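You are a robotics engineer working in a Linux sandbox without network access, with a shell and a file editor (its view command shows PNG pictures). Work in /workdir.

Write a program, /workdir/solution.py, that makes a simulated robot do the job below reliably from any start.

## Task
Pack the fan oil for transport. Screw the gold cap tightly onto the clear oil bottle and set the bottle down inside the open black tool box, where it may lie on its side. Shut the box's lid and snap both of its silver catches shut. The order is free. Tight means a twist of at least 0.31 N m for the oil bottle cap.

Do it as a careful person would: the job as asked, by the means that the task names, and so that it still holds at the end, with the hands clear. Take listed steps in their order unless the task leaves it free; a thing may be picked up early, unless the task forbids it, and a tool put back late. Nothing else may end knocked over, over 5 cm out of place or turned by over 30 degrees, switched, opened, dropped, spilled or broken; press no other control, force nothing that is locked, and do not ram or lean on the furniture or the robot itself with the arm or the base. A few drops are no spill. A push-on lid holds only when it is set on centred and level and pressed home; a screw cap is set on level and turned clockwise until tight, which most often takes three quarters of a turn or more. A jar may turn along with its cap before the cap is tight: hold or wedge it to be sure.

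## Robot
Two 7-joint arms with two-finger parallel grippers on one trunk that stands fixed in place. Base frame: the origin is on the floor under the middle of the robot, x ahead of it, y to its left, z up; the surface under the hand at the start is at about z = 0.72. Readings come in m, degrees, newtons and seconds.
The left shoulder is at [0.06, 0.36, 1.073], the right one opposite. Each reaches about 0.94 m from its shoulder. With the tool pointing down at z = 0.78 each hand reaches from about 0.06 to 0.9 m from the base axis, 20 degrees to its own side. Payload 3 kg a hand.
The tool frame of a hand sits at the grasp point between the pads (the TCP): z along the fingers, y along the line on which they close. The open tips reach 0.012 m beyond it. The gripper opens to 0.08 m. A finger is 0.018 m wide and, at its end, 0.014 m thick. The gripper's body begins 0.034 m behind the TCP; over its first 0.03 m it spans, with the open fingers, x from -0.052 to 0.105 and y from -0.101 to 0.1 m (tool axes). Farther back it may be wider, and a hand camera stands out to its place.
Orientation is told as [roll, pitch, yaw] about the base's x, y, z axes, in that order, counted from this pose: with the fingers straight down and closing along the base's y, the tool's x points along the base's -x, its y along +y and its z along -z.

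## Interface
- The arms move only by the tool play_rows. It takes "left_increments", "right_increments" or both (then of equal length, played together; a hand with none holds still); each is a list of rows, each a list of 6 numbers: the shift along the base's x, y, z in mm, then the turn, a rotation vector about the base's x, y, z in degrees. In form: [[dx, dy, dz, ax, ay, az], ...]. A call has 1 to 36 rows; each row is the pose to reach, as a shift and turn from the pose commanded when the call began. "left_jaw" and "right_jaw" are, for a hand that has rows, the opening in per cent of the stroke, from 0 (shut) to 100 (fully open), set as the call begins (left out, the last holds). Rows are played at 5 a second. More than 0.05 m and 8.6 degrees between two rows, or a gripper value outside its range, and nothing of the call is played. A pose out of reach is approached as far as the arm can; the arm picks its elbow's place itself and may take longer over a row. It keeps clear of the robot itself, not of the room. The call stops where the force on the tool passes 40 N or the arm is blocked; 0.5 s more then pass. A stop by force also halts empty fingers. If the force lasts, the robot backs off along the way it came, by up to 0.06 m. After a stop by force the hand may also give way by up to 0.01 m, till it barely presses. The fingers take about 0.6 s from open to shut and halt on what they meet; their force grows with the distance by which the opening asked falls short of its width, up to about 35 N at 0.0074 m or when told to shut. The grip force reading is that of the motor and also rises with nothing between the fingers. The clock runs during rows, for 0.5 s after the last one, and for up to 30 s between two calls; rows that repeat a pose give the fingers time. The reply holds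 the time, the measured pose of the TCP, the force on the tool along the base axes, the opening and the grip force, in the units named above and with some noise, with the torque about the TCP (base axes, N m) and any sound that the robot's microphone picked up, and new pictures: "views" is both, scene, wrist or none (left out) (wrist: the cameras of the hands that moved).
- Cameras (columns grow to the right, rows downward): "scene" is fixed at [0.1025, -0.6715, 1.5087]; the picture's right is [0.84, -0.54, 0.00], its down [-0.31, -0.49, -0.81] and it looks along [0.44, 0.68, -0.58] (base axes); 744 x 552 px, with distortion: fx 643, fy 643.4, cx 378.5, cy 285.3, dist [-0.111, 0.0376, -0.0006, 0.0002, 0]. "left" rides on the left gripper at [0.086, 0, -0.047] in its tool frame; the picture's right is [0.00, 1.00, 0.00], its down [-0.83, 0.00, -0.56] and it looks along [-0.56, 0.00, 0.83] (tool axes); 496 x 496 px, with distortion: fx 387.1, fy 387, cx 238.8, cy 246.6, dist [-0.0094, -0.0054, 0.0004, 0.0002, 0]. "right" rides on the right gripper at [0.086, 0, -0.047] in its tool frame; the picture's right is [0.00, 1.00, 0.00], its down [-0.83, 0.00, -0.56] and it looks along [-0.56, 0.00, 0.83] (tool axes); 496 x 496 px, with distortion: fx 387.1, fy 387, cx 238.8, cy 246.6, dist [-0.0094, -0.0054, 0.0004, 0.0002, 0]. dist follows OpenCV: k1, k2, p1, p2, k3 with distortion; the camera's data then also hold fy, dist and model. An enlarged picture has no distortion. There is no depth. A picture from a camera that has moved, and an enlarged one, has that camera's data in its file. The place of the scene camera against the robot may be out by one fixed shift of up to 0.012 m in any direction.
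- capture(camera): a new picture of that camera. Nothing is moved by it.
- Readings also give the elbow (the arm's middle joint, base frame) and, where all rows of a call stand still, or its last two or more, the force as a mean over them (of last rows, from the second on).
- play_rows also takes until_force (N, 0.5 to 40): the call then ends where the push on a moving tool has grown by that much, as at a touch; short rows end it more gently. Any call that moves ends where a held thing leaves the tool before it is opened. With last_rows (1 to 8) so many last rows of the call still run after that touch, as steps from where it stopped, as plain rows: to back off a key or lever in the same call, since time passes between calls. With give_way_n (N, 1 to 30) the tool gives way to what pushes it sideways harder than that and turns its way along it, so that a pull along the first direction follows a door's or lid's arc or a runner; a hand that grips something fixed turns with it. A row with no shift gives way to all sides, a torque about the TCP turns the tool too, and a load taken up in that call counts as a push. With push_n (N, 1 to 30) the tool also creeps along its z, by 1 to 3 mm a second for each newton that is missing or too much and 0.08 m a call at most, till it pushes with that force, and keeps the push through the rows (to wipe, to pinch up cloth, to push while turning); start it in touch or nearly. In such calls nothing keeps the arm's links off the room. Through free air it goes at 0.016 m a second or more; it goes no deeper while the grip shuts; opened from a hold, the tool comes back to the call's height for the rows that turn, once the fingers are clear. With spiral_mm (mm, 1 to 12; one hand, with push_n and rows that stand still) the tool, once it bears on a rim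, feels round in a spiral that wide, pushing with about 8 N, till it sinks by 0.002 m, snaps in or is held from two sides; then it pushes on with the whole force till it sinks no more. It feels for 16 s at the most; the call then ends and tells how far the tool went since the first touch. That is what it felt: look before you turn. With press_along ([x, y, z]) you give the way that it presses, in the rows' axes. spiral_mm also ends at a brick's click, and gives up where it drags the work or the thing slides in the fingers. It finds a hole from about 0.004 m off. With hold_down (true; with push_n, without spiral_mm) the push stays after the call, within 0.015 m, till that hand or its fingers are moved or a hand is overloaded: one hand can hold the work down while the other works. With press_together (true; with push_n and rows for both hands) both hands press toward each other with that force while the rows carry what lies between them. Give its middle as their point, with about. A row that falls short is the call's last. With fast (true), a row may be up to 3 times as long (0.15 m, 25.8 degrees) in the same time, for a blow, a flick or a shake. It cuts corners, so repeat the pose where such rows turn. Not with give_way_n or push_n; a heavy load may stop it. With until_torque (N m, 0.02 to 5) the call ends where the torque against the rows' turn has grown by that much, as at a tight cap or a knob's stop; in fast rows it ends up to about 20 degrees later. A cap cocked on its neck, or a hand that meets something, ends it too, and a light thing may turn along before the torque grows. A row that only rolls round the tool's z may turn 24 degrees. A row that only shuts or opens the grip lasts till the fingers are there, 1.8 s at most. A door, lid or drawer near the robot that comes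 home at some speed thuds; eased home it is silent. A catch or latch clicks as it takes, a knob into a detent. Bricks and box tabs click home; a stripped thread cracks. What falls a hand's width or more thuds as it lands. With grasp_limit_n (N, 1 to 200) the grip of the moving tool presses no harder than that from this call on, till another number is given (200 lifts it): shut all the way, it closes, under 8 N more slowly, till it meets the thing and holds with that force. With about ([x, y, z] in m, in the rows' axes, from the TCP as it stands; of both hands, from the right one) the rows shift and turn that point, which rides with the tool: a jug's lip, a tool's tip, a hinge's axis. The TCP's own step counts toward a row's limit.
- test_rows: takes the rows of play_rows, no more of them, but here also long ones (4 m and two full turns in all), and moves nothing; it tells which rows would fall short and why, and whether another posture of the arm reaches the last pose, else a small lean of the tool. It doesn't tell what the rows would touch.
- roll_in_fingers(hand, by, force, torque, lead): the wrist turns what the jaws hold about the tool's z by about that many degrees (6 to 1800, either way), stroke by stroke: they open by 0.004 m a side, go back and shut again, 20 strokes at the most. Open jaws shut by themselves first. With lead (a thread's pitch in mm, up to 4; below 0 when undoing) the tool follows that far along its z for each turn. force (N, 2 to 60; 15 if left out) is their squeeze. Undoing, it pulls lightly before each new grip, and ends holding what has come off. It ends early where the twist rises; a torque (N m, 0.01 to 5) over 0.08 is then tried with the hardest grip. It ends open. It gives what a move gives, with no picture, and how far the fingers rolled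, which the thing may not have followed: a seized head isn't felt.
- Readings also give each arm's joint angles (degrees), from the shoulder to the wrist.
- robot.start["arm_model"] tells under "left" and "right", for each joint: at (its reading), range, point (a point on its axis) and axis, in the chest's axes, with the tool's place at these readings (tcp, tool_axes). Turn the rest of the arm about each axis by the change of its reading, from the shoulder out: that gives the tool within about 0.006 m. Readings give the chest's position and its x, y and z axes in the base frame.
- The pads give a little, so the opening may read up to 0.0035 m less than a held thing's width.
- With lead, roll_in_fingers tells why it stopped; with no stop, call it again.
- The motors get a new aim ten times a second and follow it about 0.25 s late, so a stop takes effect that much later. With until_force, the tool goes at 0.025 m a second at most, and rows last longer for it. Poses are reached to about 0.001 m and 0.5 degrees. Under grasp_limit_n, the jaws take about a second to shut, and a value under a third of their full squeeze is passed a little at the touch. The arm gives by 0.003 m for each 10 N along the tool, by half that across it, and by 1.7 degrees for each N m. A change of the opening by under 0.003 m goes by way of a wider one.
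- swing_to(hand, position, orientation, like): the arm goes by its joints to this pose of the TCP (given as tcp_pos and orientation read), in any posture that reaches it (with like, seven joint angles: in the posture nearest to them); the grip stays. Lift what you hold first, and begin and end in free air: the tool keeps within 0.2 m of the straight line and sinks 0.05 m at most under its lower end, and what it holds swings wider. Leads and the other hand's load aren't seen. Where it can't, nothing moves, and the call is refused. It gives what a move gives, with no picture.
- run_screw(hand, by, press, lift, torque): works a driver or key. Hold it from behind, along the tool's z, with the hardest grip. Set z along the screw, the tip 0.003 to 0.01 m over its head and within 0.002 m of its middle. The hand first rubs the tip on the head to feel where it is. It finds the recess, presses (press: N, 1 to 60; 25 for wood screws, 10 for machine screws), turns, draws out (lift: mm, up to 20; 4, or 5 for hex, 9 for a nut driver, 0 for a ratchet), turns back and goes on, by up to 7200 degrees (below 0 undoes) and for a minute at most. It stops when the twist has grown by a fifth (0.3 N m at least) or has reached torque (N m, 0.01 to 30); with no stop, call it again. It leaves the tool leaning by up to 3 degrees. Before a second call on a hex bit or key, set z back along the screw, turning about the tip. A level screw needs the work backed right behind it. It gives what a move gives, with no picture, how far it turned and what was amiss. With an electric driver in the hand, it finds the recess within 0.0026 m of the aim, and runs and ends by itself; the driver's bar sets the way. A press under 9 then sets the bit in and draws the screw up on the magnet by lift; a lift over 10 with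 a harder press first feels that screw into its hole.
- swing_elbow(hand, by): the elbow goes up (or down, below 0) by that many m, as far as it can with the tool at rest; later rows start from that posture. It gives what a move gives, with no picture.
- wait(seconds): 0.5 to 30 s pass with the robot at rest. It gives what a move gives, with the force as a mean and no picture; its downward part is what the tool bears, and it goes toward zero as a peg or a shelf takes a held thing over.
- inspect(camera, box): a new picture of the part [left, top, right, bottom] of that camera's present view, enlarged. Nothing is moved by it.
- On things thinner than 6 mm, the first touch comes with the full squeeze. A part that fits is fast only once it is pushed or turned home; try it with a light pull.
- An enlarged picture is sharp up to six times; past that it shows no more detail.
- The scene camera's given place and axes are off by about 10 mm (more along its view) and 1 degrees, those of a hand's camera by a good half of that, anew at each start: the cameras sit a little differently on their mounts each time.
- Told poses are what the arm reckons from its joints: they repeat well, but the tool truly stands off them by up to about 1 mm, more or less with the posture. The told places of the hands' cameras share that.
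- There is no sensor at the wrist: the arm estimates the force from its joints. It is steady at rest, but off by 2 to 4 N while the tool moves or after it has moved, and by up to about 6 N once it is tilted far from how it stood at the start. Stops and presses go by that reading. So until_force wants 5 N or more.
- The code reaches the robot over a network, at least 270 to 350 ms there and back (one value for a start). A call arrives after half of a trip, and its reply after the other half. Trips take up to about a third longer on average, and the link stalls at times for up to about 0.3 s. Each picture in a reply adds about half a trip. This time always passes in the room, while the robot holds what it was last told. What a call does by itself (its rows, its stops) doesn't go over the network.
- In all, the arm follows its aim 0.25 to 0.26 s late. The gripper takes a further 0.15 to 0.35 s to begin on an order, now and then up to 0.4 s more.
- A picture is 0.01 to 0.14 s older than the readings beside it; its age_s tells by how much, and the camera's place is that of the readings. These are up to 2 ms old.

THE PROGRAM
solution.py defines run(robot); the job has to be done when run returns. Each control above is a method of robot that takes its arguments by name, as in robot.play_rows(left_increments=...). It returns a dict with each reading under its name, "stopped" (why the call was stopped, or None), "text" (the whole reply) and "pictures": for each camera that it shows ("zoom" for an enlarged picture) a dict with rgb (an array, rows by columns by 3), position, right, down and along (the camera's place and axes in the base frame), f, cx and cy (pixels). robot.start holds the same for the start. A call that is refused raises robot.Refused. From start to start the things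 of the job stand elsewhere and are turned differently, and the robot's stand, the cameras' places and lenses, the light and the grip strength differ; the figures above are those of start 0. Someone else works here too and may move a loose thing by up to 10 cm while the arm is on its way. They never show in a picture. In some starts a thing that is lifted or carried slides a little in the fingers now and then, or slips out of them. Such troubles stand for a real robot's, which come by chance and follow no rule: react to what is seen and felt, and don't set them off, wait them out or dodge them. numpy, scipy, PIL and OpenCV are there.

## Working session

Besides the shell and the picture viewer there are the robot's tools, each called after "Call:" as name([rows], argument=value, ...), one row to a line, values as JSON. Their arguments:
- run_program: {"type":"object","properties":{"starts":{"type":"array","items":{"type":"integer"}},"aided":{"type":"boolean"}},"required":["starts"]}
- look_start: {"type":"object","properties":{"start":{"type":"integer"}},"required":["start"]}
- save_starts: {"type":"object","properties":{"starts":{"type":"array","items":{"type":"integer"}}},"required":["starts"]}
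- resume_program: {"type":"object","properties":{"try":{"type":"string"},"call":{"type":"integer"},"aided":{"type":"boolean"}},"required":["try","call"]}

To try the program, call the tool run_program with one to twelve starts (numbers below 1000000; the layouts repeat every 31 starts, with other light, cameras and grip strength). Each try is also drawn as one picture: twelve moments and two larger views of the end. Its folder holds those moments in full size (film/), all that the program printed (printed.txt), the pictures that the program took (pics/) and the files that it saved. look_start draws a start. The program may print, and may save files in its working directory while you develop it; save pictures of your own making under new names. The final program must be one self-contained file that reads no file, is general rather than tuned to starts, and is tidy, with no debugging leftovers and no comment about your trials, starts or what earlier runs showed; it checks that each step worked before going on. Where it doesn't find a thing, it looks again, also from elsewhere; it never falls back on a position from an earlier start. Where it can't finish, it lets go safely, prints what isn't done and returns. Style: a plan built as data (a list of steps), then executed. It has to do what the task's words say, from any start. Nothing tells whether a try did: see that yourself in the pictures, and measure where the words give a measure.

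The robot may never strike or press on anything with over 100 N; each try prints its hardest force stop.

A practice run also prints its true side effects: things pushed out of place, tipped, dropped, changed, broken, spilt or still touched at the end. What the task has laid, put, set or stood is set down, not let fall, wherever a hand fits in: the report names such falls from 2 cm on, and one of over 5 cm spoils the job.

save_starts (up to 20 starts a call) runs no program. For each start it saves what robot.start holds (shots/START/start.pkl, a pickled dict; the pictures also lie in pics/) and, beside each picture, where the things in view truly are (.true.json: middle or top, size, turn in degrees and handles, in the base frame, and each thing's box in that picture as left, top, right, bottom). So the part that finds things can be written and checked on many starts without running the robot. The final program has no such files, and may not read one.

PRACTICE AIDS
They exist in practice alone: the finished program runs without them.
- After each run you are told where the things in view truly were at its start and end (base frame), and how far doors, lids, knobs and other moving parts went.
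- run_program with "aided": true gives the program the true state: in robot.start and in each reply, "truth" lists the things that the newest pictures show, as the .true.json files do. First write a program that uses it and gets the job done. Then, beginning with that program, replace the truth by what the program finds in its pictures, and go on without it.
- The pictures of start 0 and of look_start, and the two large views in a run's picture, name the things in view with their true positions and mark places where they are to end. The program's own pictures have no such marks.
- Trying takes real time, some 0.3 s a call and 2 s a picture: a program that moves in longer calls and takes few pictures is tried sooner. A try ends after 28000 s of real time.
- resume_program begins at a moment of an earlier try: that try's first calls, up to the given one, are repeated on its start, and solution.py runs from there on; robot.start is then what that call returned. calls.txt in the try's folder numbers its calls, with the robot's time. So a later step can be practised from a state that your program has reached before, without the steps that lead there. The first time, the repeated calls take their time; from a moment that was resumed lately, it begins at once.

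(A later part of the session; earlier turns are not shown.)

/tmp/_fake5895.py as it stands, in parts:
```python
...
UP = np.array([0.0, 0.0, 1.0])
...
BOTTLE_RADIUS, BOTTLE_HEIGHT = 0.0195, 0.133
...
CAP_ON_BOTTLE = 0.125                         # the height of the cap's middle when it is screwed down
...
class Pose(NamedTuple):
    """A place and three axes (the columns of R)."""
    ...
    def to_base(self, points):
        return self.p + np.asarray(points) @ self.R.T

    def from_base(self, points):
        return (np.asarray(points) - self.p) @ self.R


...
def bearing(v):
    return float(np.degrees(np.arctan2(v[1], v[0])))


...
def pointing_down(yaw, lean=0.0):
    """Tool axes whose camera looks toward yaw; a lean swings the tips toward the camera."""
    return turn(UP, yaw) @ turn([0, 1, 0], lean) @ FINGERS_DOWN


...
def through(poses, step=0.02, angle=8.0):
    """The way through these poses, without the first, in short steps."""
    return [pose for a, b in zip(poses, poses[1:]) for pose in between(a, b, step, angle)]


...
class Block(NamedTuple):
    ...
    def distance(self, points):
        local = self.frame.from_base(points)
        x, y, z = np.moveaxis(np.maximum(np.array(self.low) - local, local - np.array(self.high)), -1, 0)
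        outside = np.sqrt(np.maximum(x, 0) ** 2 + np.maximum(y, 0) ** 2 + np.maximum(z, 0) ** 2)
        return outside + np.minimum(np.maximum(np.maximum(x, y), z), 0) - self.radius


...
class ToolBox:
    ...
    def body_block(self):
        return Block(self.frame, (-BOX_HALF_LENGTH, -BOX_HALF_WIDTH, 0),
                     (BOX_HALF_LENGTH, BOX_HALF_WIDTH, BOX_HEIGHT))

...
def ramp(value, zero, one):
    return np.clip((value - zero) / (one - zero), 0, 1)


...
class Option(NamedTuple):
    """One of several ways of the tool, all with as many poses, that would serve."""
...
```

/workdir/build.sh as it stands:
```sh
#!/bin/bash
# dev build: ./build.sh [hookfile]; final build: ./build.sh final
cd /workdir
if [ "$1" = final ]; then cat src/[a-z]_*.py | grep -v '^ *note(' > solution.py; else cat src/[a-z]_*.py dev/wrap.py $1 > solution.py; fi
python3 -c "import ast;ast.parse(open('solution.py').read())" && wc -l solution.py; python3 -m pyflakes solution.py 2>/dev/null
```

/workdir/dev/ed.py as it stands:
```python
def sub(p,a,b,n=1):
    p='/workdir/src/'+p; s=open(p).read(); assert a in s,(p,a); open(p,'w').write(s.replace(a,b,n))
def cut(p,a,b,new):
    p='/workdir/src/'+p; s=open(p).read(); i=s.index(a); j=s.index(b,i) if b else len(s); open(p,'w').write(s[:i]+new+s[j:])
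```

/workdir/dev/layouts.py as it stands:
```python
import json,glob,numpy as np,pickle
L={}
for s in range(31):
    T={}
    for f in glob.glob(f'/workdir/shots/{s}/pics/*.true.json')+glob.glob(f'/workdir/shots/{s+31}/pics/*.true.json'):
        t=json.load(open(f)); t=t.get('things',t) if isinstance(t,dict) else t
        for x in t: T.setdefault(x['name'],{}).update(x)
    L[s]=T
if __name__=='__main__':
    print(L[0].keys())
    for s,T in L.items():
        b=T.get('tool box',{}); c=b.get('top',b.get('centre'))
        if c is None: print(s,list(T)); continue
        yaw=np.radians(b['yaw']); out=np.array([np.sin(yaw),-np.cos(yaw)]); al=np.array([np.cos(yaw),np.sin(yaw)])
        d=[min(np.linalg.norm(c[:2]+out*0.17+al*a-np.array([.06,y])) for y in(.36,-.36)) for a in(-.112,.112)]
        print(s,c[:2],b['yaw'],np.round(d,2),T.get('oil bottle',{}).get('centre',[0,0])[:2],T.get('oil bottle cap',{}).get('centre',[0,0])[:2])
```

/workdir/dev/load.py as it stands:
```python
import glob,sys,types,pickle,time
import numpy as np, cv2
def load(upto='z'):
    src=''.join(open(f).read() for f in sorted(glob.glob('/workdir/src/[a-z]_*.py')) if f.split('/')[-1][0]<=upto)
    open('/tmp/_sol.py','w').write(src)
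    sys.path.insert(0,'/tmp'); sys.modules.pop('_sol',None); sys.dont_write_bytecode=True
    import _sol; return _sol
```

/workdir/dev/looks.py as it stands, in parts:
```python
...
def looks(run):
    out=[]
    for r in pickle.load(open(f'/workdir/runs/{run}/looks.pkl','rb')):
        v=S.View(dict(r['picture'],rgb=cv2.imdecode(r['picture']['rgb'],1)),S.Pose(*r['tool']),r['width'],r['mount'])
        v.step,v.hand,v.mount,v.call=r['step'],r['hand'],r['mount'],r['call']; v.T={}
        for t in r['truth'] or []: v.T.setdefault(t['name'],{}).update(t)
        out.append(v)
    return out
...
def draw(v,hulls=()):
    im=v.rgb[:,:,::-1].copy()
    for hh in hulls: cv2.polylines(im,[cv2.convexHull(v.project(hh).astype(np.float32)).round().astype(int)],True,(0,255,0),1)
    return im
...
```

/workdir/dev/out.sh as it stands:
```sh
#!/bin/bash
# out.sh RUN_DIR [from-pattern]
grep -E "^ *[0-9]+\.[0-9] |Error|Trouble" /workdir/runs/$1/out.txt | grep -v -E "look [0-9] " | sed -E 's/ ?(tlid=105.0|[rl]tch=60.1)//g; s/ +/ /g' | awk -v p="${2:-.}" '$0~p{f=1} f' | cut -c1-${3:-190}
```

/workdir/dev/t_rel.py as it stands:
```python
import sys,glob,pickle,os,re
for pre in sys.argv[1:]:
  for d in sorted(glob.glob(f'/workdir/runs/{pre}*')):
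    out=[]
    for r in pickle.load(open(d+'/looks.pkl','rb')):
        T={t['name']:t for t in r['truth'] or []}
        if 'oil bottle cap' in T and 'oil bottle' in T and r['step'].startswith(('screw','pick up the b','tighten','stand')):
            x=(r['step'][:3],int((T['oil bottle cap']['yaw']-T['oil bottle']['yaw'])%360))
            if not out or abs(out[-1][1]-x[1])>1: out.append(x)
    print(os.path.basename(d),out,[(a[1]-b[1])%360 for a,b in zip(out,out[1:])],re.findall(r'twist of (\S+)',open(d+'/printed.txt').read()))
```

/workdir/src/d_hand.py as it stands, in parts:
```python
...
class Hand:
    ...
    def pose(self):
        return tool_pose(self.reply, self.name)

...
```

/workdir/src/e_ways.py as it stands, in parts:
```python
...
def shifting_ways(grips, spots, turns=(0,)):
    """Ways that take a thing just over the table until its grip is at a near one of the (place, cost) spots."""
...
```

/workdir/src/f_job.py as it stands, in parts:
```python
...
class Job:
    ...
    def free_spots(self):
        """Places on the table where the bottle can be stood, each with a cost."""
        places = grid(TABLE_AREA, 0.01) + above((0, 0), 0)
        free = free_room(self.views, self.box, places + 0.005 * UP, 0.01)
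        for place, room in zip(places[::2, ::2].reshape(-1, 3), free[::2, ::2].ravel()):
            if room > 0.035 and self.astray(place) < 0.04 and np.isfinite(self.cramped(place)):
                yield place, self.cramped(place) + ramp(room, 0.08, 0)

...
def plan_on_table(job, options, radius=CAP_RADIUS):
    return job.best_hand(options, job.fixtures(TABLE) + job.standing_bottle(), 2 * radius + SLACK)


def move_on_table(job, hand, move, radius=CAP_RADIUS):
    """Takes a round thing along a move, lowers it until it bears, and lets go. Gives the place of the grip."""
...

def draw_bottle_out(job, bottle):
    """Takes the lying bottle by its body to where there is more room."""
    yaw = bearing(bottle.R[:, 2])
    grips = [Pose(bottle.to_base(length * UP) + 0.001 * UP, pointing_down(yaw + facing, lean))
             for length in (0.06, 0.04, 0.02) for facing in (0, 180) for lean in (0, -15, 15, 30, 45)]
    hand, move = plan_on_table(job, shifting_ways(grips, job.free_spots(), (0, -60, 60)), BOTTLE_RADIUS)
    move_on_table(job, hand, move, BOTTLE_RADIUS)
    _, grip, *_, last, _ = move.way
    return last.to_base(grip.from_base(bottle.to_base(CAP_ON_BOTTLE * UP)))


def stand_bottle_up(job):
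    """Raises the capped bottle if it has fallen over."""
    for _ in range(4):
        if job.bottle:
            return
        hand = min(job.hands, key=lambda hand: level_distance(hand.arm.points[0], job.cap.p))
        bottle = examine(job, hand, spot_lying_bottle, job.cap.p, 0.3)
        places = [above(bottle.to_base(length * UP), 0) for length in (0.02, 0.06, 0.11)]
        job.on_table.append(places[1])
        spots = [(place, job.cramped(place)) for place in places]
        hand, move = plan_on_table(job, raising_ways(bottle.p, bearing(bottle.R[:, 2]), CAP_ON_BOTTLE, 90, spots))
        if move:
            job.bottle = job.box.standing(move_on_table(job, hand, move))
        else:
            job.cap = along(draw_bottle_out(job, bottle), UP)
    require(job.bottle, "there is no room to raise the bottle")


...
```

```bash
cd /workdir/dev && cat > e6.py <<'EOF'
from ed import *
cut('f_job.py','def draw_bottle_out','def stand_bottle_up','''def draw_bottle_out(job, bottle):
    """Takes the lying bottle by its body to where its cap has more room, and gives the cap's new place."""
    def swept(way):
        _, grip, lifted, last, _ = way
        return np.array([pose.to_base(grip.from_base(axis)) for pose in (grip, *through([lifted, last]))])

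    axis, yaw = bottle.to_base(np.outer([0, 0.02, 0.04, 0.06, CAP_ON_BOTTLE], UP)), bearing(bottle.R[:, 2])
    grips = [Pose(place + 0.001 * UP, pointing_down(yaw + facing, lean))
             for place in axis[-2:0:-1] for facing in (0, 180) for lean in (0, -15, 15, 30, 45)]
    options = []
    for way, cost in shifting_ways(grips, job.free_spots(), range(-135, 136, 45)):
        gaps = job.box.body_block().distance(swept(way))
        if gaps.min() >= min(gaps[0].min(), 0.03):
            options.append(Option(way, cost + 4 * ramp(gaps[-1, -1], 0.22, 0)))
    hand, move = plan_on_table(job, options, BOTTLE_RADIUS)
    move_on_table(job, hand, move, BOTTLE_RADIUS)
    return swept(move.way)[-1, -1]


''')
EOF
python3 e6.py && (time python3 t_lying.py 1 $(seq 0 15) > /tmp/a.txt & python3 t_lying.py 2 $(seq 16 30) > /tmp/b.txt; wait; cat /tmp/a.txt /tmp/b.txt)
```

```text
0 up0.2 | up0.5 | up0.4 | up0.4
1 up0.9 |  -35 d0.08/0.19 draw0.4 up0.5 | up0.5 | up0.4
2 up1.4 | up0.7 | up0.6 | up2.8
3 up0.7 | up0.7 | up0.9 | up0.5
4 up1.1 |  -10 d0.06/0.11 draw2.1 up0.7 | up1.7 | up1.7
5 up0.6 | up0.3 | up0.7 | up0.4
6 up0.3 | up0.6 | up0.4 | up0.5
7 up0.6 | up0.5 | up0.4 | up0.6
8 up0.3 | up0.4 | up0.4 | up0.5
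9 up0.6 | up0.5 | up0.5 |  -78 d0.07/0.19 draw0.5 up0.6
10   28 d0.07/0.07 XXX | -152 d0.09/0.09 draw1.6 up0.6 | -132 d0.11/0.18 draw0.5 up0.8 | -126 d0.04/0.14 draw0.8 up0.7
11 up0.6 | up0.5 | up0.4 | up0.7
12  -38 d0.11/0.17 draw0.9 up0.7 | up0.7 | up0.8 | up0.7
13 up0.4 | up0.7 | up0.4 | up0.9
14 up0.3 | up0.5 | up0.6 | up0.3
15 up0.5 | up0.4 |  -90 d0.06/0.16 draw0.7 up0.4 | up0.7
16 up0.7 |   82 d0.33/0.23 draw0.5 up1.0 | up0.8 | up0.5
17 up0.3 | up0.3 | up0.3 | up0.5
18 up0.6 | up0.7 | up0.5 | up0.8
19 up0.4 | up0.5 | up0.9 | up0.6
20 up0.6 | up0.5 | up0.4 | up0.3
21 up0.4 | up0.4 | up0.3 | up0.6
22 up1.5 |  -98 d0.07/0.09 draw1.5 up0.4 | -165 d0.08/0.11 draw1.5 up0.6 | up1.2
23 -176 d0.08/0.17 draw0.9 up0.6 | up1.0 | up0.4 | up1.8
24 -104 d0.08/0.19 draw0.5 up0.6 | up0.6 | up0.5 | up0.4
25 -113 d0.09/0.15 draw0.7 up0.5 | up0.6 | up0.7 | up1.7
26 up0.3 | -142 d0.11/0.10 draw1.1 up0.4 | up0.4 | up0.8
27  168 d0.16/0.14 XXX | up0.3 | -149 d0.12/0.20 draw1.1 up0.4 | up1.3
28  -93 d0.06/0.19 draw0.8 up0.5 | up1.2 | up1.8 |  -87 d0.05/0.17 draw0.8 up0.4
29 up0.5 | up0.4 | up0.4 | up0.3
30 up0.6 | up0.4 | up0.4 | up0.4
real	2m28.075s
user	2m20.546s
sys	0m4.034s
```

```bash
cd /workdir/dev && (time python3 fake.py $(seq 0 15) > /tmp/a.txt & python3 fake.py $(seq 16 30) > /tmp/b.txt; wait; cat /tmp/a.txt /tmp/b.txt | cut -c1-200)
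```

```text
0 calls 151 cpu 19 hi 0.15 swung 0 carry [0.9, 0.4, 0.3, 0.2, 0.8] The oil is packed.
1 calls 137 cpu 20 hi 0.15 swung 0 carry [1.1, 0.4, 0.2, 0.9] The oil is packed.
2 calls 124 cpu 16 hi 0.15 swung 0 carry [1.0, 0.3, 0.2, 0.8] The oil is packed.
3 calls 128 cpu 18 hi 0.15 swung 0 carry [1.1, 0.4, 0.3, 0.9] The oil is packed.
4 calls 133 cpu 15 hi 0.15 swung 0 carry [0.9, 0.4, 0.7, 0.8] The oil is packed.
5 calls 153 cpu 17 hi 0.15 swung 0 carry [0.8, 0.4, 0.2, 1.0] The oil is packed.
6 calls 143 cpu 20 hi 0.15 swung 0 carry [0.8, 0.4, 0.2, 1.4, 1.0] The oil is packed.
7 calls 129 cpu 20 hi 0.15 swung 0 carry [0.9, 0.4, 0.2, 1.0] The oil is packed.
8 calls 154 cpu 19 hi 0.15 swung 0 carry [1.2, 0.4, 0.3, 0.2, 0.9] The oil is packed.
9 calls 157 cpu 19 hi 0.15 swung 0 carry [0.9, 0.4, 0.2, 0.9] The oil is packed.
10 calls 174 cpu 20 hi 0.15 swung 0 carry [1.1, 0.5, 0.4, 0.6, 1.0] The oil is packed.
11 calls 156 cpu 19 hi 0.15 swung 0 carry [0.9, 0.4, 0.2, 0.9] The oil is packed.
12 calls 129 cpu 19 hi 0.15 swung 0 carry [1.0, 0.5, 0.2, 0.7] The oil is packed.
13 calls 128 cpu 15 hi 0.19 swung 0 carry [0.9, 0.4, 0.2, 1.4] The oil is packed.
14 calls 128 cpu 16 hi 0.15 swung 0 carry [1.0, 0.4, 0.2, 1.1] The oil is packed.
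15 calls 125 cpu 19 hi 0.15 swung 0 carry [0.8, 0.4, 0.2, 0.8] The oil is packed.
16 calls 141 cpu 20 hi 0.19 swung 0 carry [1.1, 0.5, 0.4, 0.7, 1.3] The oil is packed.
17 calls 135 cpu 17 hi 0.15 swung 0 carry [0.9, 0.4, 0.2, 1.1] The oil is packed.
18 calls 137 cpu 18 hi 0.19 swung 0 carry [0.9, 0.4, 0.3, 2.0] The oil is packed.
19 calls 146 cpu 21 hi 0.15 swung 0 carry [0.9, 0.4, 1.3, 0.9] The oil is packed.
20 calls 149 cpu 19 hi 0.15 swung 0 carry [0.8, 0.3, 0.2, 1.1] The oil is packed.
21 calls 128 cpu 19 hi 0.15 swung 0 carry [1.2, 0.4, 0.2, 1.0] The oil is packed.
22 calls 133 cpu 17 hi 0.15 swung 0 carry [1.1, 0.3, 0.2, 0.7] The oil is packed.
23 calls 126 cpu 17 hi 0.15 swung 0 carry [1.0, 0.3, 0.2, 0.7] The oil is packed.
24 calls 138 cpu 20 hi 0.15 swung 0 carry [1.0, 0.4, 0.2, 0.9] The oil is packed.
25 calls 166 cpu 19 hi 0.15 swung 0 carry [1.1, 0.4, 0.2, 0.7] The oil is packed.
26 calls 129 cpu 18 hi 0.15 swung 0 carry [1.0, 0.4, 0.2, 0.7] The oil is packed.
27 calls 130 cpu 16 hi 0.37 swung 0 carry [1.2, 0.4, 1.9, 2.6] The oil is packed.
28 calls 127 cpu 16 hi 0.15 swung 0 carry [1.3, 0.4, 0.2, 0.6] The oil is packed.
29 calls 133 cpu 17 hi 0.15 swung 0 carry [1.1, 0.4, 0.2, 0.8] The oil is packed.
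30 calls 148 cpu 17 hi 0.15 swung 0 carry [1.0, 0.4, 0.2, 0.2, 0.9] The oil is packed.
real	4m50.091s
user	4m43.369s
sys	0m4.238s
```

```bash
cd /workdir && ./build.sh && cp -r src dev/src_v3
```

```text
1854 solution.py
```

Call:
run_program(starts=[1568,1573,1574,1575,1576,1580,1569,1577], aided=true)

```text
start 1568: the program ran to its end; ended at 407 s after 201 calls; force stops 0; side effects: none; picture: runs/026_start1568/film.png
truly, at the start (base frame, m): oil bottle middle [0.648, 0.157, 0.786], turned 28.0 degrees; tool box top [0.588, -0.278, 0.724], turned -72.0 degrees; tool box lid middle [0.754, -0.224, 0.938], turned to 105.0 degrees (shut 0.0, open 105.0); right tool box catch middle [0.501, -0.424, 0.828], turned to 60.1 degrees (shut 0.0, open 100.0); left tool box catch middle [0.431, -0.211, 0.828], turned to 60.1 degrees (shut 0.0, open 100.0)
truly, at the end (base frame, m): tool box lid middle [0.586, -0.278, 0.887], turned to -0.0 degrees (shut 0.0, open 105.0); right tool box catch middle [0.514, -0.419, 0.843], turned to 0.1 degrees (shut 0.0, open 100.0); left tool box catch middle [0.445, -0.206, 0.843], turned to 0.1 degrees (shut 0.0, open 100.0)
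truly, parts that move: tool box lid turns from 0 (shut) to 105 (open) degrees: 105 at the start, -0 to 105 on the way, -0 at the end; right tool box catch turns from 0 (shut) to 100 (open) degrees: 60.1 at the start, 0.1 to 60.4 on the way, 0.1 at the end; left tool box catch turns from 0 (shut) to 100 (open) degrees: 60.1 at the start, 0.1 to 60.3 on the way, 0.1 at the end; left table drawer slides from 0 (shut) to 300 (open) mm: 0 at the start, 0 to 0 on the way, 0 at the end; rim ring clip turns from 0 (shut) to 80 (open) degrees: 80 at the start, 80 to 80 on the way, 80 at the end; right table drawer slides from 0 (shut) to 300 (open) mm: 0 at the start, 0 to 0 on the way, 0 at the end
The cap took a twist of 0.43 N m.
The oil is packed.

start 1573: the program ran to its end; ended at 389 s after 193 calls; force stops 0; side effects: none; picture: runs/026_start1573/film.png
truly, at the start (base frame, m): oil bottle middle [0.624, 0.084, 0.786], turned 24.0 degrees; tool box top [0.592, -0.224, 0.724], turned 144.0 degrees; tool box lid middle [0.488, -0.364, 0.938], turned to 105.0 degrees (shut 0.0, open 105.0); right tool box catch middle [0.578, -0.054, 0.828], turned to 60.1 degrees (shut 0.0, open 100.0); left tool box catch middle [0.758, -0.188, 0.828], turned to 60.1 degrees (shut 0.0, open 100.0)
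truly, at the end (base frame, m): tool box lid middle [0.593, -0.222, 0.887], turned to -0.0 degrees (shut 0.0, open 105.0); right tool box catch middle [0.57, -0.065, 0.843], turned to 0.1 degrees (shut 0.0, open 100.0); left tool box catch middle [0.75, -0.199, 0.843], turned to 0.1 degrees (shut 0.0, open 100.0)
truly, parts that move: tool box lid turns from 0 (shut) to 105 (open) degrees: 105 at the start, -0 to 105 on the way, -0 at the end; right tool box catch turns from 0 (shut) to 100 (open) degrees: 60.1 at the start, 0.1 to 60.3 on the way, 0.1 at the end; left tool box catch turns from 0 (shut) to 100 (open) degrees: 60.1 at the start, 0.1 to 60.3 on the way, 0.1 at the end; left table drawer slides from 0 (shut) to 300 (open) mm: 0 at the start, 0 to 0 on the way, 0 at the end; rim ring clip turns from 0 (shut) to 80 (open) degrees: 80 at the start, 80 to 80 on the way, 80 at the end; right table drawer slides from 0 (shut) to 300 (open) mm: 0 at the start, 0 to 0 on the way, 0 at the end
The cap took a twist of 0.45 N m.
The oil is packed.

start 1574: the program ran to its end; ended at 516 s after 258 calls; force stops 0; side effects: none; picture: runs/026_start1574/film.png
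truly, at the start (base frame, m): oil bottle middle [0.615, 0.101, 0.786], turned 82.0 degrees; tool box top [0.621, -0.263, 0.724], turned -77.0 degrees; tool box lid middle [0.791, -0.223, 0.938], turned to 105.0 degrees (shut 0.0, open 105.0); right tool box catch middle [0.522, -0.401, 0.828], turned to 60.1 degrees (shut 0.0, open 100.0); left tool box catch middle [0.471, -0.183, 0.828], turned to 60.1 degrees (shut 0.0, open 100.0)
truly, at the end (base frame, m): tool box lid middle [0.619, -0.263, 0.887], turned to -0.0 degrees (shut 0.0, open 105.0); right tool box catch middle [0.535, -0.398, 0.843], turned to 0.0 degrees (shut 0.0, open 100.0); left tool box catch middle [0.485, -0.18, 0.843], turned to 0.1 degrees (shut 0.0, open 100.0)
truly, parts that move: tool box lid turns from 0 (shut) to 105 (open) degrees: 105 at the start, -0 to 105 on the way, -0 at the end; right tool box catch turns from 0 (shut) to 100 (open) degrees: 60.1 at the start, 0 to 60.4 on the way, 0 at the end; left tool box catch turns from 0 (shut) to 100 (open) degrees: 60.1 at the start, 0.1 to 60.3 on the way, 0.1 at the end; left table drawer slides from 0 (shut) to 300 (open) mm: 0 at the start, 0 to 0 on the way, 0 at the end; rim ring clip turns from 0 (shut) to 80 (open) degrees: 80 at the start, 80 to 80 on the way, 80 at the end; right table drawer slides from 0 (shut) to 300 (open) mm: 0 at the start, 0 to 0 on the way, 0 at the end
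Couldn't tighten the cap: the right hand lost what it held
The cap took a twist of 0.57 N m.
The oil is packed.

start 1575: the program ran to its end; ended at 477 s after 243 calls; force stops 0; side effects: none; picture: runs/026_start1575/film.png
truly, at the start (base frame, m): oil bottle middle [0.532, 0.008, 0.786], turned -80.0 degrees; tool box top [0.697, -0.18, 0.724], turned -83.0 degrees; tool box lid middle [0.87, -0.16, 0.938], turned to 105.0 degrees (shut 0.0, open 105.0); right tool box catch middle [0.583, -0.306, 0.828], turned to 60.1 degrees (shut 0.0, open 100.0); left tool box catch middle [0.557, -0.083, 0.828], turned to 60.1 degrees (shut 0.0, open 100.0)
truly, at the end (base frame, m): oil bottle middle [0.746, -0.166, 0.79], turned 143.0 degrees; tool box lid middle [0.695, -0.18, 0.887], turned to -0.0 degrees (shut 0.0, open 105.0); right tool box catch middle [0.596, -0.304, 0.843], turned to 0.1 degrees (shut 0.0, open 100.0); left tool box catch middle [0.571, -0.081, 0.843], turned to 0.1 degrees (shut 0.0, open 100.0)
truly, parts that move: tool box lid turns from 0 (shut) to 105 (open) degrees: 105 at the start, -0 to 105 on the way, -0 at the end; right tool box catch turns from 0 (shut) to 100 (open) degrees: 60.1 at the start, 0.1 to 60.4 on the way, 0.1 at the end; left tool box catch turns from 0 (shut) to 100 (open) degrees: 60.1 at the start, 0.1 to 60.3 on the way, 0.1 at the end; left table drawer slides from 0 (shut) to 300 (open) mm: 0 at the start, 0 to 0 on the way, 0 at the end; rim ring clip turns from 0 (shut) to 80 (open) degrees: 80 at the start, 80 to 80 on the way, 80 at the end; right table drawer slides from 0 (shut) to 300 (open) mm: 0 at the start, 0 to 0 on the way, 0 at the end
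The cap took a twist of 0.45 N m.
The oil is packed.

start 1576: the program ran to its end; ended at 385 s after 184 calls; force stops 0; side effects: none; picture: runs/026_start1576/film.png
truly, at the start (base frame, m): oil bottle middle [0.542, 0.073, 0.786], turned 43.0 degrees; tool box top [0.647, -0.234, 0.724], turned -114.0 degrees; tool box lid middle [0.807, -0.304, 0.938], turned to 105.0 degrees (shut 0.0, open 105.0); right tool box catch middle [0.485, -0.285, 0.828], turned to 60.1 degrees (shut 0.0, open 100.0); left tool box catch middle [0.574, -0.08, 0.828], turned to 60.1 degrees (shut 0.0, open 100.0)
truly, at the end (base frame, m): oil bottle middle [0.695, -0.244, 0.79], turned -130.0 degrees; tool box lid middle [0.645, -0.234, 0.887], turned to -0.0 degrees (shut 0.0, open 105.0); right tool box catch middle [0.498, -0.292, 0.843], turned to -0.0 degrees (shut 0.0, open 100.0); left tool box catch middle [0.587, -0.086, 0.843], turned to 0.0 degrees (shut 0.0, open 100.0)
truly, parts that move: tool box lid turns from 0 (shut) to 105 (open) degrees: 105 at the start, -0 to 105 on the way, -0 at the end; right tool box catch turns from 0 (shut) to 100 (open) degrees: 60.1 at the start, -0 to 60.4 on the way, -0 at the end; left tool box catch turns from 0 (shut) to 100 (open) degrees: 60.1 at the start, 0 to 60.3 on the way, 0 at the end; left table drawer slides from 0 (shut) to 300 (open) mm: 0 at the start, 0 to 0 on the way, 0 at the end; rim ring clip turns from 0 (shut) to 80 (open) degrees: 80 at the start, 80 to 80 on the way, 80 at the end; right table drawer slides from 0 (shut) to 300 (open) mm: 0 at the start, 0 to 0 on the way, 0 at the end
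The cap took a twist of 0.48 N m.
The oil is packed.

start 1580: the program ran to its end; ended at 405 s after 197 calls; force stops 0; side effects: none; picture: runs/026_start1580/film.png
truly, at the start (base frame, m): oil bottle middle [0.626, 0.211, 0.786], turned -171.0 degrees; tool box top [0.655, -0.278, 0.724], turned -103.0 degrees; tool box lid middle [0.825, -0.317, 0.938], turned to 105.0 degrees (shut 0.0, open 105.0); right tool box catch middle [0.505, -0.359, 0.828], turned to 60.1 degrees (shut 0.0, open 100.0); left tool box catch middle [0.555, -0.14, 0.828], turned to 60.1 degrees (shut 0.0, open 100.0)
truly, at the end (base frame, m): oil bottle middle [0.707, -0.275, 0.79], turned 52.0 degrees; tool box lid middle [0.653, -0.278, 0.887], turned to -0.0 degrees (shut 0.0, open 105.0); right tool box catch middle [0.519, -0.362, 0.843], turned to 0.1 degrees (shut 0.0, open 100.0); left tool box catch middle [0.569, -0.144, 0.843], turned to 0.1 degrees (shut 0.0, open 100.0)
truly, parts that move: tool box lid turns from 0 (shut) to 105 (open) degrees: 105 at the start, -0 to 105 on the way, -0 at the end; right tool box catch turns from 0 (shut) to 100 (open) degrees: 60.1 at the start, 0.1 to 60.3 on the way, 0.1 at the end; left tool box catch turns from 0 (shut) to 100 (open) degrees: 60.1 at the start, 0.1 to 60.3 on the way, 0.1 at the end; left table drawer slides from 0 (shut) to 300 (open) mm: 0 at the start, 0 to 0 on the way, 0 at the end; rim ring clip turns from 0 (shut) to 80 (open) degrees: 80 at the start, 80 to 80 on the way, 80 at the end; right table drawer slides from 0 (shut) to 300 (open) mm: 0 at the start, 0 to 0 on the way, 0 at the end
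The cap took a twist of 0.49 N m.
The oil is packed.

start 1569: the program ran to its end; ended at 424 s after 205 calls; force stops 0; side effects: none; picture: runs/026_start1569/film.png
truly, at the start (base frame, m): oil bottle middle [0.571, 0.314, 0.786], turned -171.0 degrees; tool box top [0.504, -0.184, 0.724], turned 106.0 degrees; tool box lid middle [0.336, -0.233, 0.938], turned to 105.0 degrees (shut 0.0, open 105.0); right tool box catch middle [0.596, -0.041, 0.828], turned to 60.1 degrees (shut 0.0, open 100.0); left tool box catch middle [0.658, -0.256, 0.828], turned to 60.1 degrees (shut 0.0, open 100.0); tool box middle [0.505, -0.184, 0.781], turned 106.0 degrees
truly, at the end (base frame, m): oil bottle middle [0.567, -0.199, 0.79], turned -75.0 degrees; tool box lid middle [0.506, -0.184, 0.887], turned to -0.0 degrees (shut 0.0, open 105.0); right tool box catch middle [0.583, -0.045, 0.843], turned to 0.0 degrees (shut 0.0, open 100.0); left tool box catch middle [0.645, -0.261, 0.843], turned to 0.1 degrees (shut 0.0, open 100.0)
truly, parts that move: tool box lid turns from 0 (shut) to 105 (open) degrees: 105 at the start, -0 to 105 on the way, -0 at the end; right tool box catch turns from 0 (shut) to 100 (open) degrees: 60.1 at the start, 0 to 60.4 on the way, 0 at the end; left tool box catch turns from 0 (shut) to 100 (open) degrees: 60.1 at the start, 0.1 to 60.3 on the way, 0.1 at the end; left table drawer slides from 0 (shut) to 300 (open) mm: 0 at the start, 0 to 0 on the way, 0 at the end; rim ring clip turns from 0 (shut) to 80 (open) degrees: 80 at the start, 80 to 80 on the way, 80 at the end
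The cap took a twist of 0.41 N m.
The oil is packed.

start 1577: the program ran to its end; ended at 384 s after 181 calls; force stops 0; side effects: none; picture: runs/026_start1577/film.png
truly, at the start (base frame, m): oil bottle middle [0.505, -0.017, 0.786], turned 31.0 degrees; tool box top [0.615, -0.36, 0.724], turned -5.0 degrees; tool box lid middle [0.63, -0.186, 0.938], turned to 105.0 degrees (shut 0.0, open 105.0); right tool box catch middle [0.716, -0.497, 0.828], turned to 60.2 degrees (shut 0.0, open 100.0); left tool box catch middle [0.493, -0.478, 0.828], turned to 60.2 degrees (shut 0.0, open 100.0)
truly, at the end (base frame, m): oil bottle middle [0.576, -0.421, 0.79], turned 171.0 degrees; tool box lid middle [0.615, -0.362, 0.887], turned to -0.0 degrees (shut 0.0, open 105.0); right tool box catch middle [0.717, -0.483, 0.843], turned to 0.1 degrees (shut 0.0, open 100.0); left tool box catch middle [0.494, -0.464, 0.843], turned to 0.1 degrees (shut 0.0, open 100.0); oil bottle cap middle [0.576, -0.421, 0.848], turned -101.0 degrees
truly, parts that move: tool box lid turns from 0 (shut) to 105 (open) degrees: 105 at the start, -0 to 105 on the way, -0 at the end; right tool box catch turns from 0 (shut) to 100 (open) degrees: 60.2 at the start, 0.1 to 60.4 on the way, 0.1 at the end; left tool box catch turns from 0 (shut) to 100 (open) degrees: 60.2 at the start, 0.1 to 60.3 on the way, 0.1 at the end; left table drawer slides from 0 (shut) to 300 (open) mm: 0 at the start, 0 to 0 on the way, 0 at the end; rim ring clip turns from 0 (shut) to 80 (open) degrees: 80 at the start, 80 to 80 on the way, 80 at the end; right table drawer slides from 0 (shut) to 300 (open) mm: 0 at the start, 0 to 0 on the way, 0 at the end
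The cap took a twist of 0.49 N m.
The oil is packed.
```

```bash
cd /workdir/dev && python3 t_rel.py 026; grep -h twists ../runs/026*/out.txt | cut -c1-250; ./out.sh 026_start1574 "pick up the bottle" | head -40
```

```text
026_start1568 [('scr', 32), ('pic', 149), ('tig', 121)] [243, 28] ['0.43']
026_start1569 [('scr', 209), ('pic', 325), ('tig', 299)] [244, 26] ['0.41']
026_start1573 [('scr', 336), ('pic', 92), ('tig', 66)] [244, 26] ['0.45']
026_start1574 [('scr', 68), ('pic', 190), ('tig', 158), ('sta', 181)] [238, 32, 337] ['0.57']
026_start1575 [('scr', 125), ('scr', 38), ('scr', 311), ('pic', 243), ('tig', 216)] [87, 87, 68, 27] ['0.45']
026_start1576 [('scr', 1), ('pic', 118), ('tig', 92)] [243, 26] ['0.48']
026_start1577 [('scr', 358), ('pic', 115), ('tig', 88)] [243, 27] ['0.49']
026_start1580 [('scr', 188), ('pic', 306), ('tig', 279)] [242, 27] ['0.49']
 248.1 twists [0.   0.15 0.21 0.43 0.3  0.24 0.51 0.58 0.57 0.43 0.28 0.3  0.47 0.41 0.35 0.38 0.27 0.4 ]
 280.1 twists [0.   0.22 0.34 0.31 0.36 0.27 0.19 0.42 0.55 0.44 0.48 0.42 0.26 0.39 0.3  0.32]
 245.7 twists [0.   0.07 0.27 0.26 0.38 0.42 0.48 0.54 0.33 0.27 0.19 0.5  0.48 0.33 0.28 0.37 0.52]
 352.1 twists [0.   0.05 0.22 0.44 0.5  0.59 0.68 0.74 0.56 0.49 0.57 0.59 0.5 ]
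 315.4 twists [0.   0.12 0.18 0.38 0.47 0.54 0.44 0.44 0.49 0.7  0.46 0.41 0.36]
 235.6 twists [0.   0.2  0.5  0.44 0.32 0.46 0.44 0.62 0.66 0.6  0.51 0.36]
 236.6 twists [0.   0.24 0.27 0.44 0.62 0.66 0.5  0.38 0.34 0.49 0.68 0.56 0.48]
 257.1 twists [0.   0.18 0.29 0.46 0.52 0.41 0.26 0.5  0.55 0.56 0.35 0.42 0.21 0.51 0.48]
 188.6 STEP pick up the bottle
 204.7 look 18 call 114 r [0.6164 0.0989 0.9152] 0.0799 bottle[0.616, 0.097, 0.786]y40.0t0 le cap[0.616, 0.097, 0.845]y-130.0t0 
 204.7 spot cap [0.6161 0.0964] 1 1
 209.9 look 19 call 116 r [0.6165 0.0999 0.9145] 0.0799 bottle[0.616, 0.097, 0.786]y40.0t0 le cap[0.616, 0.097, 0.845]y-130.0t0 
 209.9 spot cap [0.6157 0.0984] 1 1
 209.9 bias [ 0.0002 -0.0011] [0.6155 0.0973 0.845 ]
 221.2 take [ 0.0004 -0.0002 -0.0004] 0.024
 221.2 STEP tighten the cap
 221.2 tighten plans [1.86,1.992,2.316,2.071,2.604,2.206]
 221.2 carry 12 [0.2176,0.953,[-1. -0. 2. 0. -1. -0. 1.]]
 225.5 ! 123 row 11 (right hand): the held thing left the tool; the commanded 
 225.5 TROUBLE the right hand lost what it held 
 225.5 STEP free the hands
 236.5 STEP find the things
 236.5 look 20 call 130 l [0.4197 0.4199 1.2497] 0.0481 bottle[0.612, 0.093, 0.786]y37.0t0 
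 240.4 look 21 call 132 l [0.5602 0.4999 1.2397] 0.0481 bottle[0.612, 0.093, 0.786]y37.0t0 
 243.1 ! posture off 133 6.507 [ 1. 10. -4. 77. -3. 106. -61.] [-4.4,10,2.9,77.4,-4.2,106.1,-60.3]
 245.2 look 22 call 135 l [0.6201 0.2703 1.2404] 0.0481 bottle[0.612, 0.093, 0.786]y37.0t0 le cap[0.612, 0.093, 0.845]y-132.0t0 
 249.8 look 23 call 138 l [0.5598 0.0701 1.2403] 0.0481 bottle[0.612, 0.093, 0.786]y37.0t0 le cap[0.612, 0.093, 0.845]y-132.0t0 
 254.3 look 24 call 141 l [0.4302 0.2703 1.2399] 0.0481 bottle[0.612, 0.093, 0.786]y37.0t0 
 256.8 look 25 call 143 r [ 0.4195 -0.42 1.2501] 0.024 bottle[0.612, 0.093, 0.786]y37.0t0 
 261.1 look 26 call 145 r [ 0.5602 -0.5603 1.2395] 0.024 bottle[0.612, 0.093, 0.786]y37.0t0 
 263.8 ! posture off 146 5.832 [ -5. 10. -3. 78. -5. 105. -67.] [-9.8,10.2,2.8,78,-5.7,105.1,-66.2]
 265.9 look 27 call 148 r [ 0.6201 -0.3294 1.2404] 0.024 bottle[0.612, 0.093, 0.786]y37.0t0 
 270.5 look 28 call 151 r [ 0.5601 -0.1305 1.2397] 0.024 bottle[0.612, 0.093, 0.786]y37.0t0 
 274.0 look 29 call 153 r [ 0.4302 -0.3303 1.2399] 0.024 bottle[0.612, 0.093, 0.786]y37.0t0 
 276.0 box Box(0.6219,-0.2622,-77.1,105.0) [0.2933,0.671]
 276.0 found [0.612 0.0923 0.842 ] 0.9785
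 276.0 STEP see that the bottle stands
 276.0 STEP bring the bottle near the right hand
 276.0 STEP pick up the bottle
 288.4 ! posture off 155 6.841 [ 15. -1. -0. 103. -0. 78. -52.] [8.2,-0.5,6.8,102.3,0,78.5,-52.4]
 292.9 look 30 call 159 r [0.6115 0.0926 0.9138] 0.024 bottle[0.612, 0.093, 0.786]y37.0t0 le cap[0.612, 0.093, 0.845]y-132.0t0 
 292.9 spot cap [0.6131 0.0939] 0.8005 1
 298.1 look 31 call 161 r [0.6123 0.0923 0.9153] 0.024 bottle[0.612, 0.093, 0.786]y37.0t0 le cap[0.612, 0.093, 0.845]y-132.0t0 
 298.1 spot cap [0.6123 0.0921] 1 1
 298.1 bias [ 0. -0.0011] [0.6123 0.0932 0.845 ]
 309.0 take [0. 0. 0.0001] 0.024
 309.0 STEP tighten the cap
 309.0 tighten plans [2.149,2.595,2.339,2.322,2.401,3.196]
```

View /workdir/runs/026_start1574/film.png

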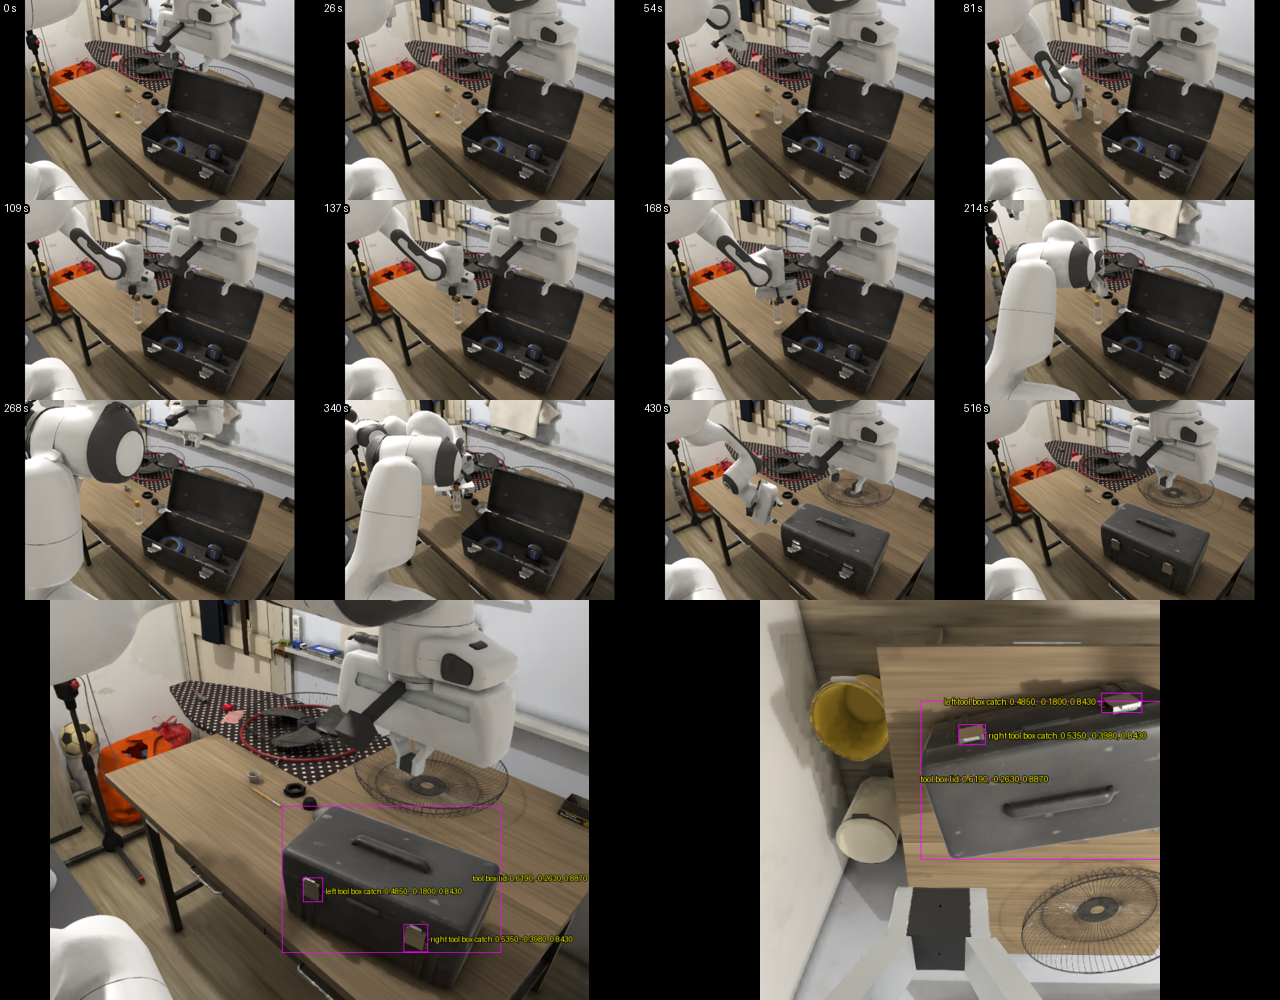

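```bash
cd /workdir/dev && ./out.sh 026_start1574 "309.0 STEP tighten" | head -30; sed -n 166,205p ../runs/026_start1574/calls.txt | cut -c1-170
```

```text
 309.0 STEP tighten the cap
 309.0 tighten plans [2.149,2.595,2.339,2.322,2.401,3.196]
 309.0 carry 12 [0.4847,0.953,[-13. 1. 17. -0. -12. 0. 6.]]
 316.7 carried [-14. 1. 18. -0. -12. 0. 7.]
 317.8 look 32 call 170 r [0.6122 0.093 0.9526] 0.0232 bottle[0.612, 0.093, 0.875]y132.0t0 le cap[0.612, 0.093, 0.933]y-37.0t0 
 317.8 shows bottle 0.7308 [ 0.0002 -0.0019 -0.0204]
 352.1 twists [0. 0.05 0.22 0.44 0.5 0.59 0.68 0.74 0.56 0.49 0.57 0.59 0.5 ]
 357.4 look 33 call 193 l [0.6678 0.1893 0.8901] 0.0799 bottle[0.612, 0.094, 0.876]y133.0t1 le cap[0.612, 0.093, 0.934]y-69.0t1 
 364.8 STEP stand the bottle in the box
 364.8 carry 9 [0.9928,0.997,[-4. -0. 4. 0. 0. -0. -0.]]
 372.4 carried [-3. 0. 3. -0. -0. 0. -0.]
 372.4 look 34 call 198 r [ 0.5598 -0.249 0.9972] 0.0235 bottle[0.56, -0.25, 0.919]y-112.0t1 le cap[0.56, -0.25, 0.977]y47.0t1 
 380.6 ! 199 row 33 (right hand): the force on the tool changed by as much as 
 382.0 ! 200 row 3 (right hand): the force on the tool changed by as much as 
 382.0 down [0.0005 0.0003 0.0248]
 386.0 look 35 call 204 r [ 0.5594 -0.2501 0.9096] 0.0475 bottle[0.527, -0.176, 0.743]y-167.0t90 le cap[0.514, -0.119, 0.743]y14.0t90 rtch=60.2 ltch=60.2
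 393.9 look 36 call 207 r [ 0.5892 -0.2047 1.2397] 0.0475 bottle[0.527, -0.176, 0.743]y-167.0t90 rtch=60.2 ltch=60.2
 398.5 look 37 call 209 r [ 0.5887 -0.3194 1.2399] 0.0475 bottle[0.527, -0.176, 0.743]y-167.0t90 rtch=60.2 ltch=60.2
 398.5 box Box(0.6216,-0.2622,-76.9,105.0) [0.2857,0.7578]
 398.5 stowed [-0.0255 -0.0571 0.004 ] [-0.1659 -0.0723 0.032 ] 0.9552
 398.5 STEP shut the lid
 398.5 hands [0.4286,1.142]
 415.9 look 38 call 215 l [0.7447 0.0144 1.0101] 0.0799 bottle[0.527, -0.176, 0.743]y-167.0t90 le cap[0.514, -0.119, 0.743]y14.0t90 rtch=60.2 ltch=60.2
 427.3 look 39 call 218 l [ 0.5144 -0.0914 0.9037] 0.0799 bottle[0.528, -0.176, 0.743]y-166.0t90 le cap[0.514, -0.12, 0.743]y14.0t90 tlid=6.7 rtch=60.3 ltch=60.3
 430.5 ! 219 thud
 432.5 ! posture off 220 6.299 [ 17. 2. 0. 129. 82. 69. -40.] [23.5,2.2,-5.9,129.2,81.6,69.3,-40.1]
 440.7 ! posture off 224 8.574 [13. 1. -2. 92. 14. 92. 71.] [4.4,1.5,6.7,91.8,13.9,91.5,71]
 440.7 look 40 call 225 r [ 0.5893 -0.2046 1.2395] 0.0475 bottle[0.528, -0.176, 0.743]y-166.0t90 tlid=-0.0 rtch=60.3 ltch=60.3
 445.2 ! posture off 226 5.065 [ 8. 1. 1. 91. -12. 97. -51.] [2.9,1.1,6.3,91.3,-11.8,97.2,-51.5]
 445.2 look 41 call 227 r [ 0.5883 -0.3196 1.24 ] 0.0475 bottle[0.528, -0.176, 0.743]y-166.0t90 tlid=-0.0 rtch=60.3 ltch=60.3
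166 306.8 s play_rows
167 309.0 s play_rows
168 316.7 s play_rows
169 317.8 s play_rows
170 318.1 s capture
171 320.0 s play_rows
172 322.1 s swing_to
173 324.1 s swing_to
174 326.2 s swing_to
175 328.3 s play_rows
176 330.4 s play_rows
177 332.0 s play_rows
178 333.7 s play_rows
179 335.3 s play_rows
180 337.0 s play_rows
181 338.7 s play_rows
182 340.4 s play_rows
183 342.1 s play_rows
184 343.7 s play_rows
185 345.4 s play_rows
186 347.1 s play_rows
187 348.7 s play_rows
188 350.5 s play_rows
189 352.1 s play_rows
190 353.4 s play_rows
191 355.4 s play_rows
192 357.4 s play_rows
193 357.8 s capture
194 360.2 s swing_to
195 362.6 s swing_to
196 364.8 s swing_to
197 372.4 s play_rows
198 372.8 s capture
199 380.6 s play_rows
200 382.0 s play_rows
201 383.1 s play_rows
202 384.8 s play_rows
203 386.0 s play_rows
204 386.4 s capture
205 390.3 s swing_to
```

```bash
cd /workdir/dev && cat looks.py; grep -h " down " ../runs/026*/out.txt ../runs/019*/out.txt
```

```text
from load import *; S=load('f'); from mont import mont
np.set_printoptions(precision=4,suppress=True,linewidth=200)
def looks(run):
    out=[]
    for r in pickle.load(open(f'/workdir/runs/{run}/looks.pkl','rb')):
        v=S.View(dict(r['picture'],rgb=cv2.imdecode(r['picture']['rgb'],1)),S.Pose(*r['tool']),r['width'],r['mount'])
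        v.step,v.hand,v.mount,v.call=r['step'],r['hand'],r['mount'],r['call']; v.T={}
        for t in r['truth'] or []: v.T.setdefault(t['name'],{}).update(t)
        out.append(v)
    return out
def crop(v,p,hulls=(),r=40,k=5,img=None):
    c=v.project(np.array(p)); M=np.array([[k,0,r*k-c[0]*k],[0,k,r*k-c[1]*k]])
    im=cv2.warpAffine(v.rgb[:,:,::-1] if img is None else img,M,(int(2*r*k),int(2*r*k)),flags=cv2.INTER_CUBIC)
    for hh in hulls:
        q=(v.project(hh)-c)*k+r*k
        cv2.polylines(im,[cv2.convexHull(q.astype(np.float32)).round().astype(int)],True,(0,255,0),1)
    return im
def draw(v,hulls=()):
    im=v.rgb[:,:,::-1].copy()
    for hh in hulls: cv2.polylines(im,[cv2.convexHull(v.project(hh).astype(np.float32)).round().astype(int)],True,(0,255,0),1)
    return im
def true_box(a,lid=105):
    b=[v.T['tool box'] for v in a if 'tool box' in v.T][0]; c=b.get('centre',b.get('top')); return S.ToolBox(c[0],c[1],b['yaw'],lid)
 280.0 down [ 0.0011 -0.0001  0.0007]
 312.5 down [ 0.0005  0.0005 -0.0005]
 275.0 down [-0.0003 -0.0009  0.    ]
 382.0 down [0.0005 0.0003 0.0248]
 346.6 down [-0.0003  0.0005 -0.0005]
 266.8 down [ 0.0006 -0.0003  0.0002]
 273.4 down [ 0.0002 -0.0004  0.0007]
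 288.1 down [-0.0004 -0.0002  0.0002]
 242.3 down [-0.0004  0.0004 -0.0001]
 294.0 down [ 0.0005  0.0002 -0.0004]
 220.1 down [ 0.0004 -0.      0.    ]
 303.9 down [ 0.0002 -0.0002  0.0004]
 265.9 down [-0.0001  0.0007  0.0101]
 225.8 down [ 0.0001  0.0004 -0.0002]
 266.8 down [ 0.0005  0.0006 -0.0003]
 233.1 down [ 0.0003 -0.0001 -0.0013]
 170.5 down [0.0003 0.0002 0.0007]
 270.6 down [ 0.0004  0.0002 -0.0005]
 244.9 down [ 0.0003  0.0003 -0.0009]
 237.1 down [ 0.0002  0.0005 -0.0007]
 246.9 down [ 0.0004 -0.0002 -0.0002]
 262.8 down [ 0.0002 -0.0007 -0.0006]
```

```bash
cd /workdir/dev && cat mont.py; cat > v4.py <<'EOF'
from looks import *
a=looks('026_start1574')
ims=[draw(a[i]) for i in (32,33,34,35)]
cv2.imwrite('/workdir/pics/v4_1574.png',np.vstack([np.hstack(ims[:2]),np.hstack(ims[2:])]))
EOF
python3 v4.py
```

```text
import sys, cv2, numpy as np
def mont(files, cols, scale, out, labels=None):
    ims=[]
    for i,f in enumerate(files):
        im=cv2.imread(f) if isinstance(f,str) else f.copy()
        im=cv2.resize(im,None,fx=scale,fy=scale,interpolation=cv2.INTER_AREA if scale<1 else cv2.INTER_CUBIC)
        if labels: cv2.putText(im,str(labels[i]),(5,18),0,0.6,(0,255,255),2)
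        ims.append(im)
    h=max(i.shape[0] for i in ims); w=max(i.shape[1] for i in ims)
    rows=(len(ims)+cols-1)//cols
    M=np.zeros((rows*h,cols*w,3),np.uint8)
    for i,im in enumerate(ims):
        r,c=divmod(i,cols); M[r*h:r*h+im.shape[0],c*w:c*w+im.shape[1]]=im
    cv2.imwrite(out,M)
```

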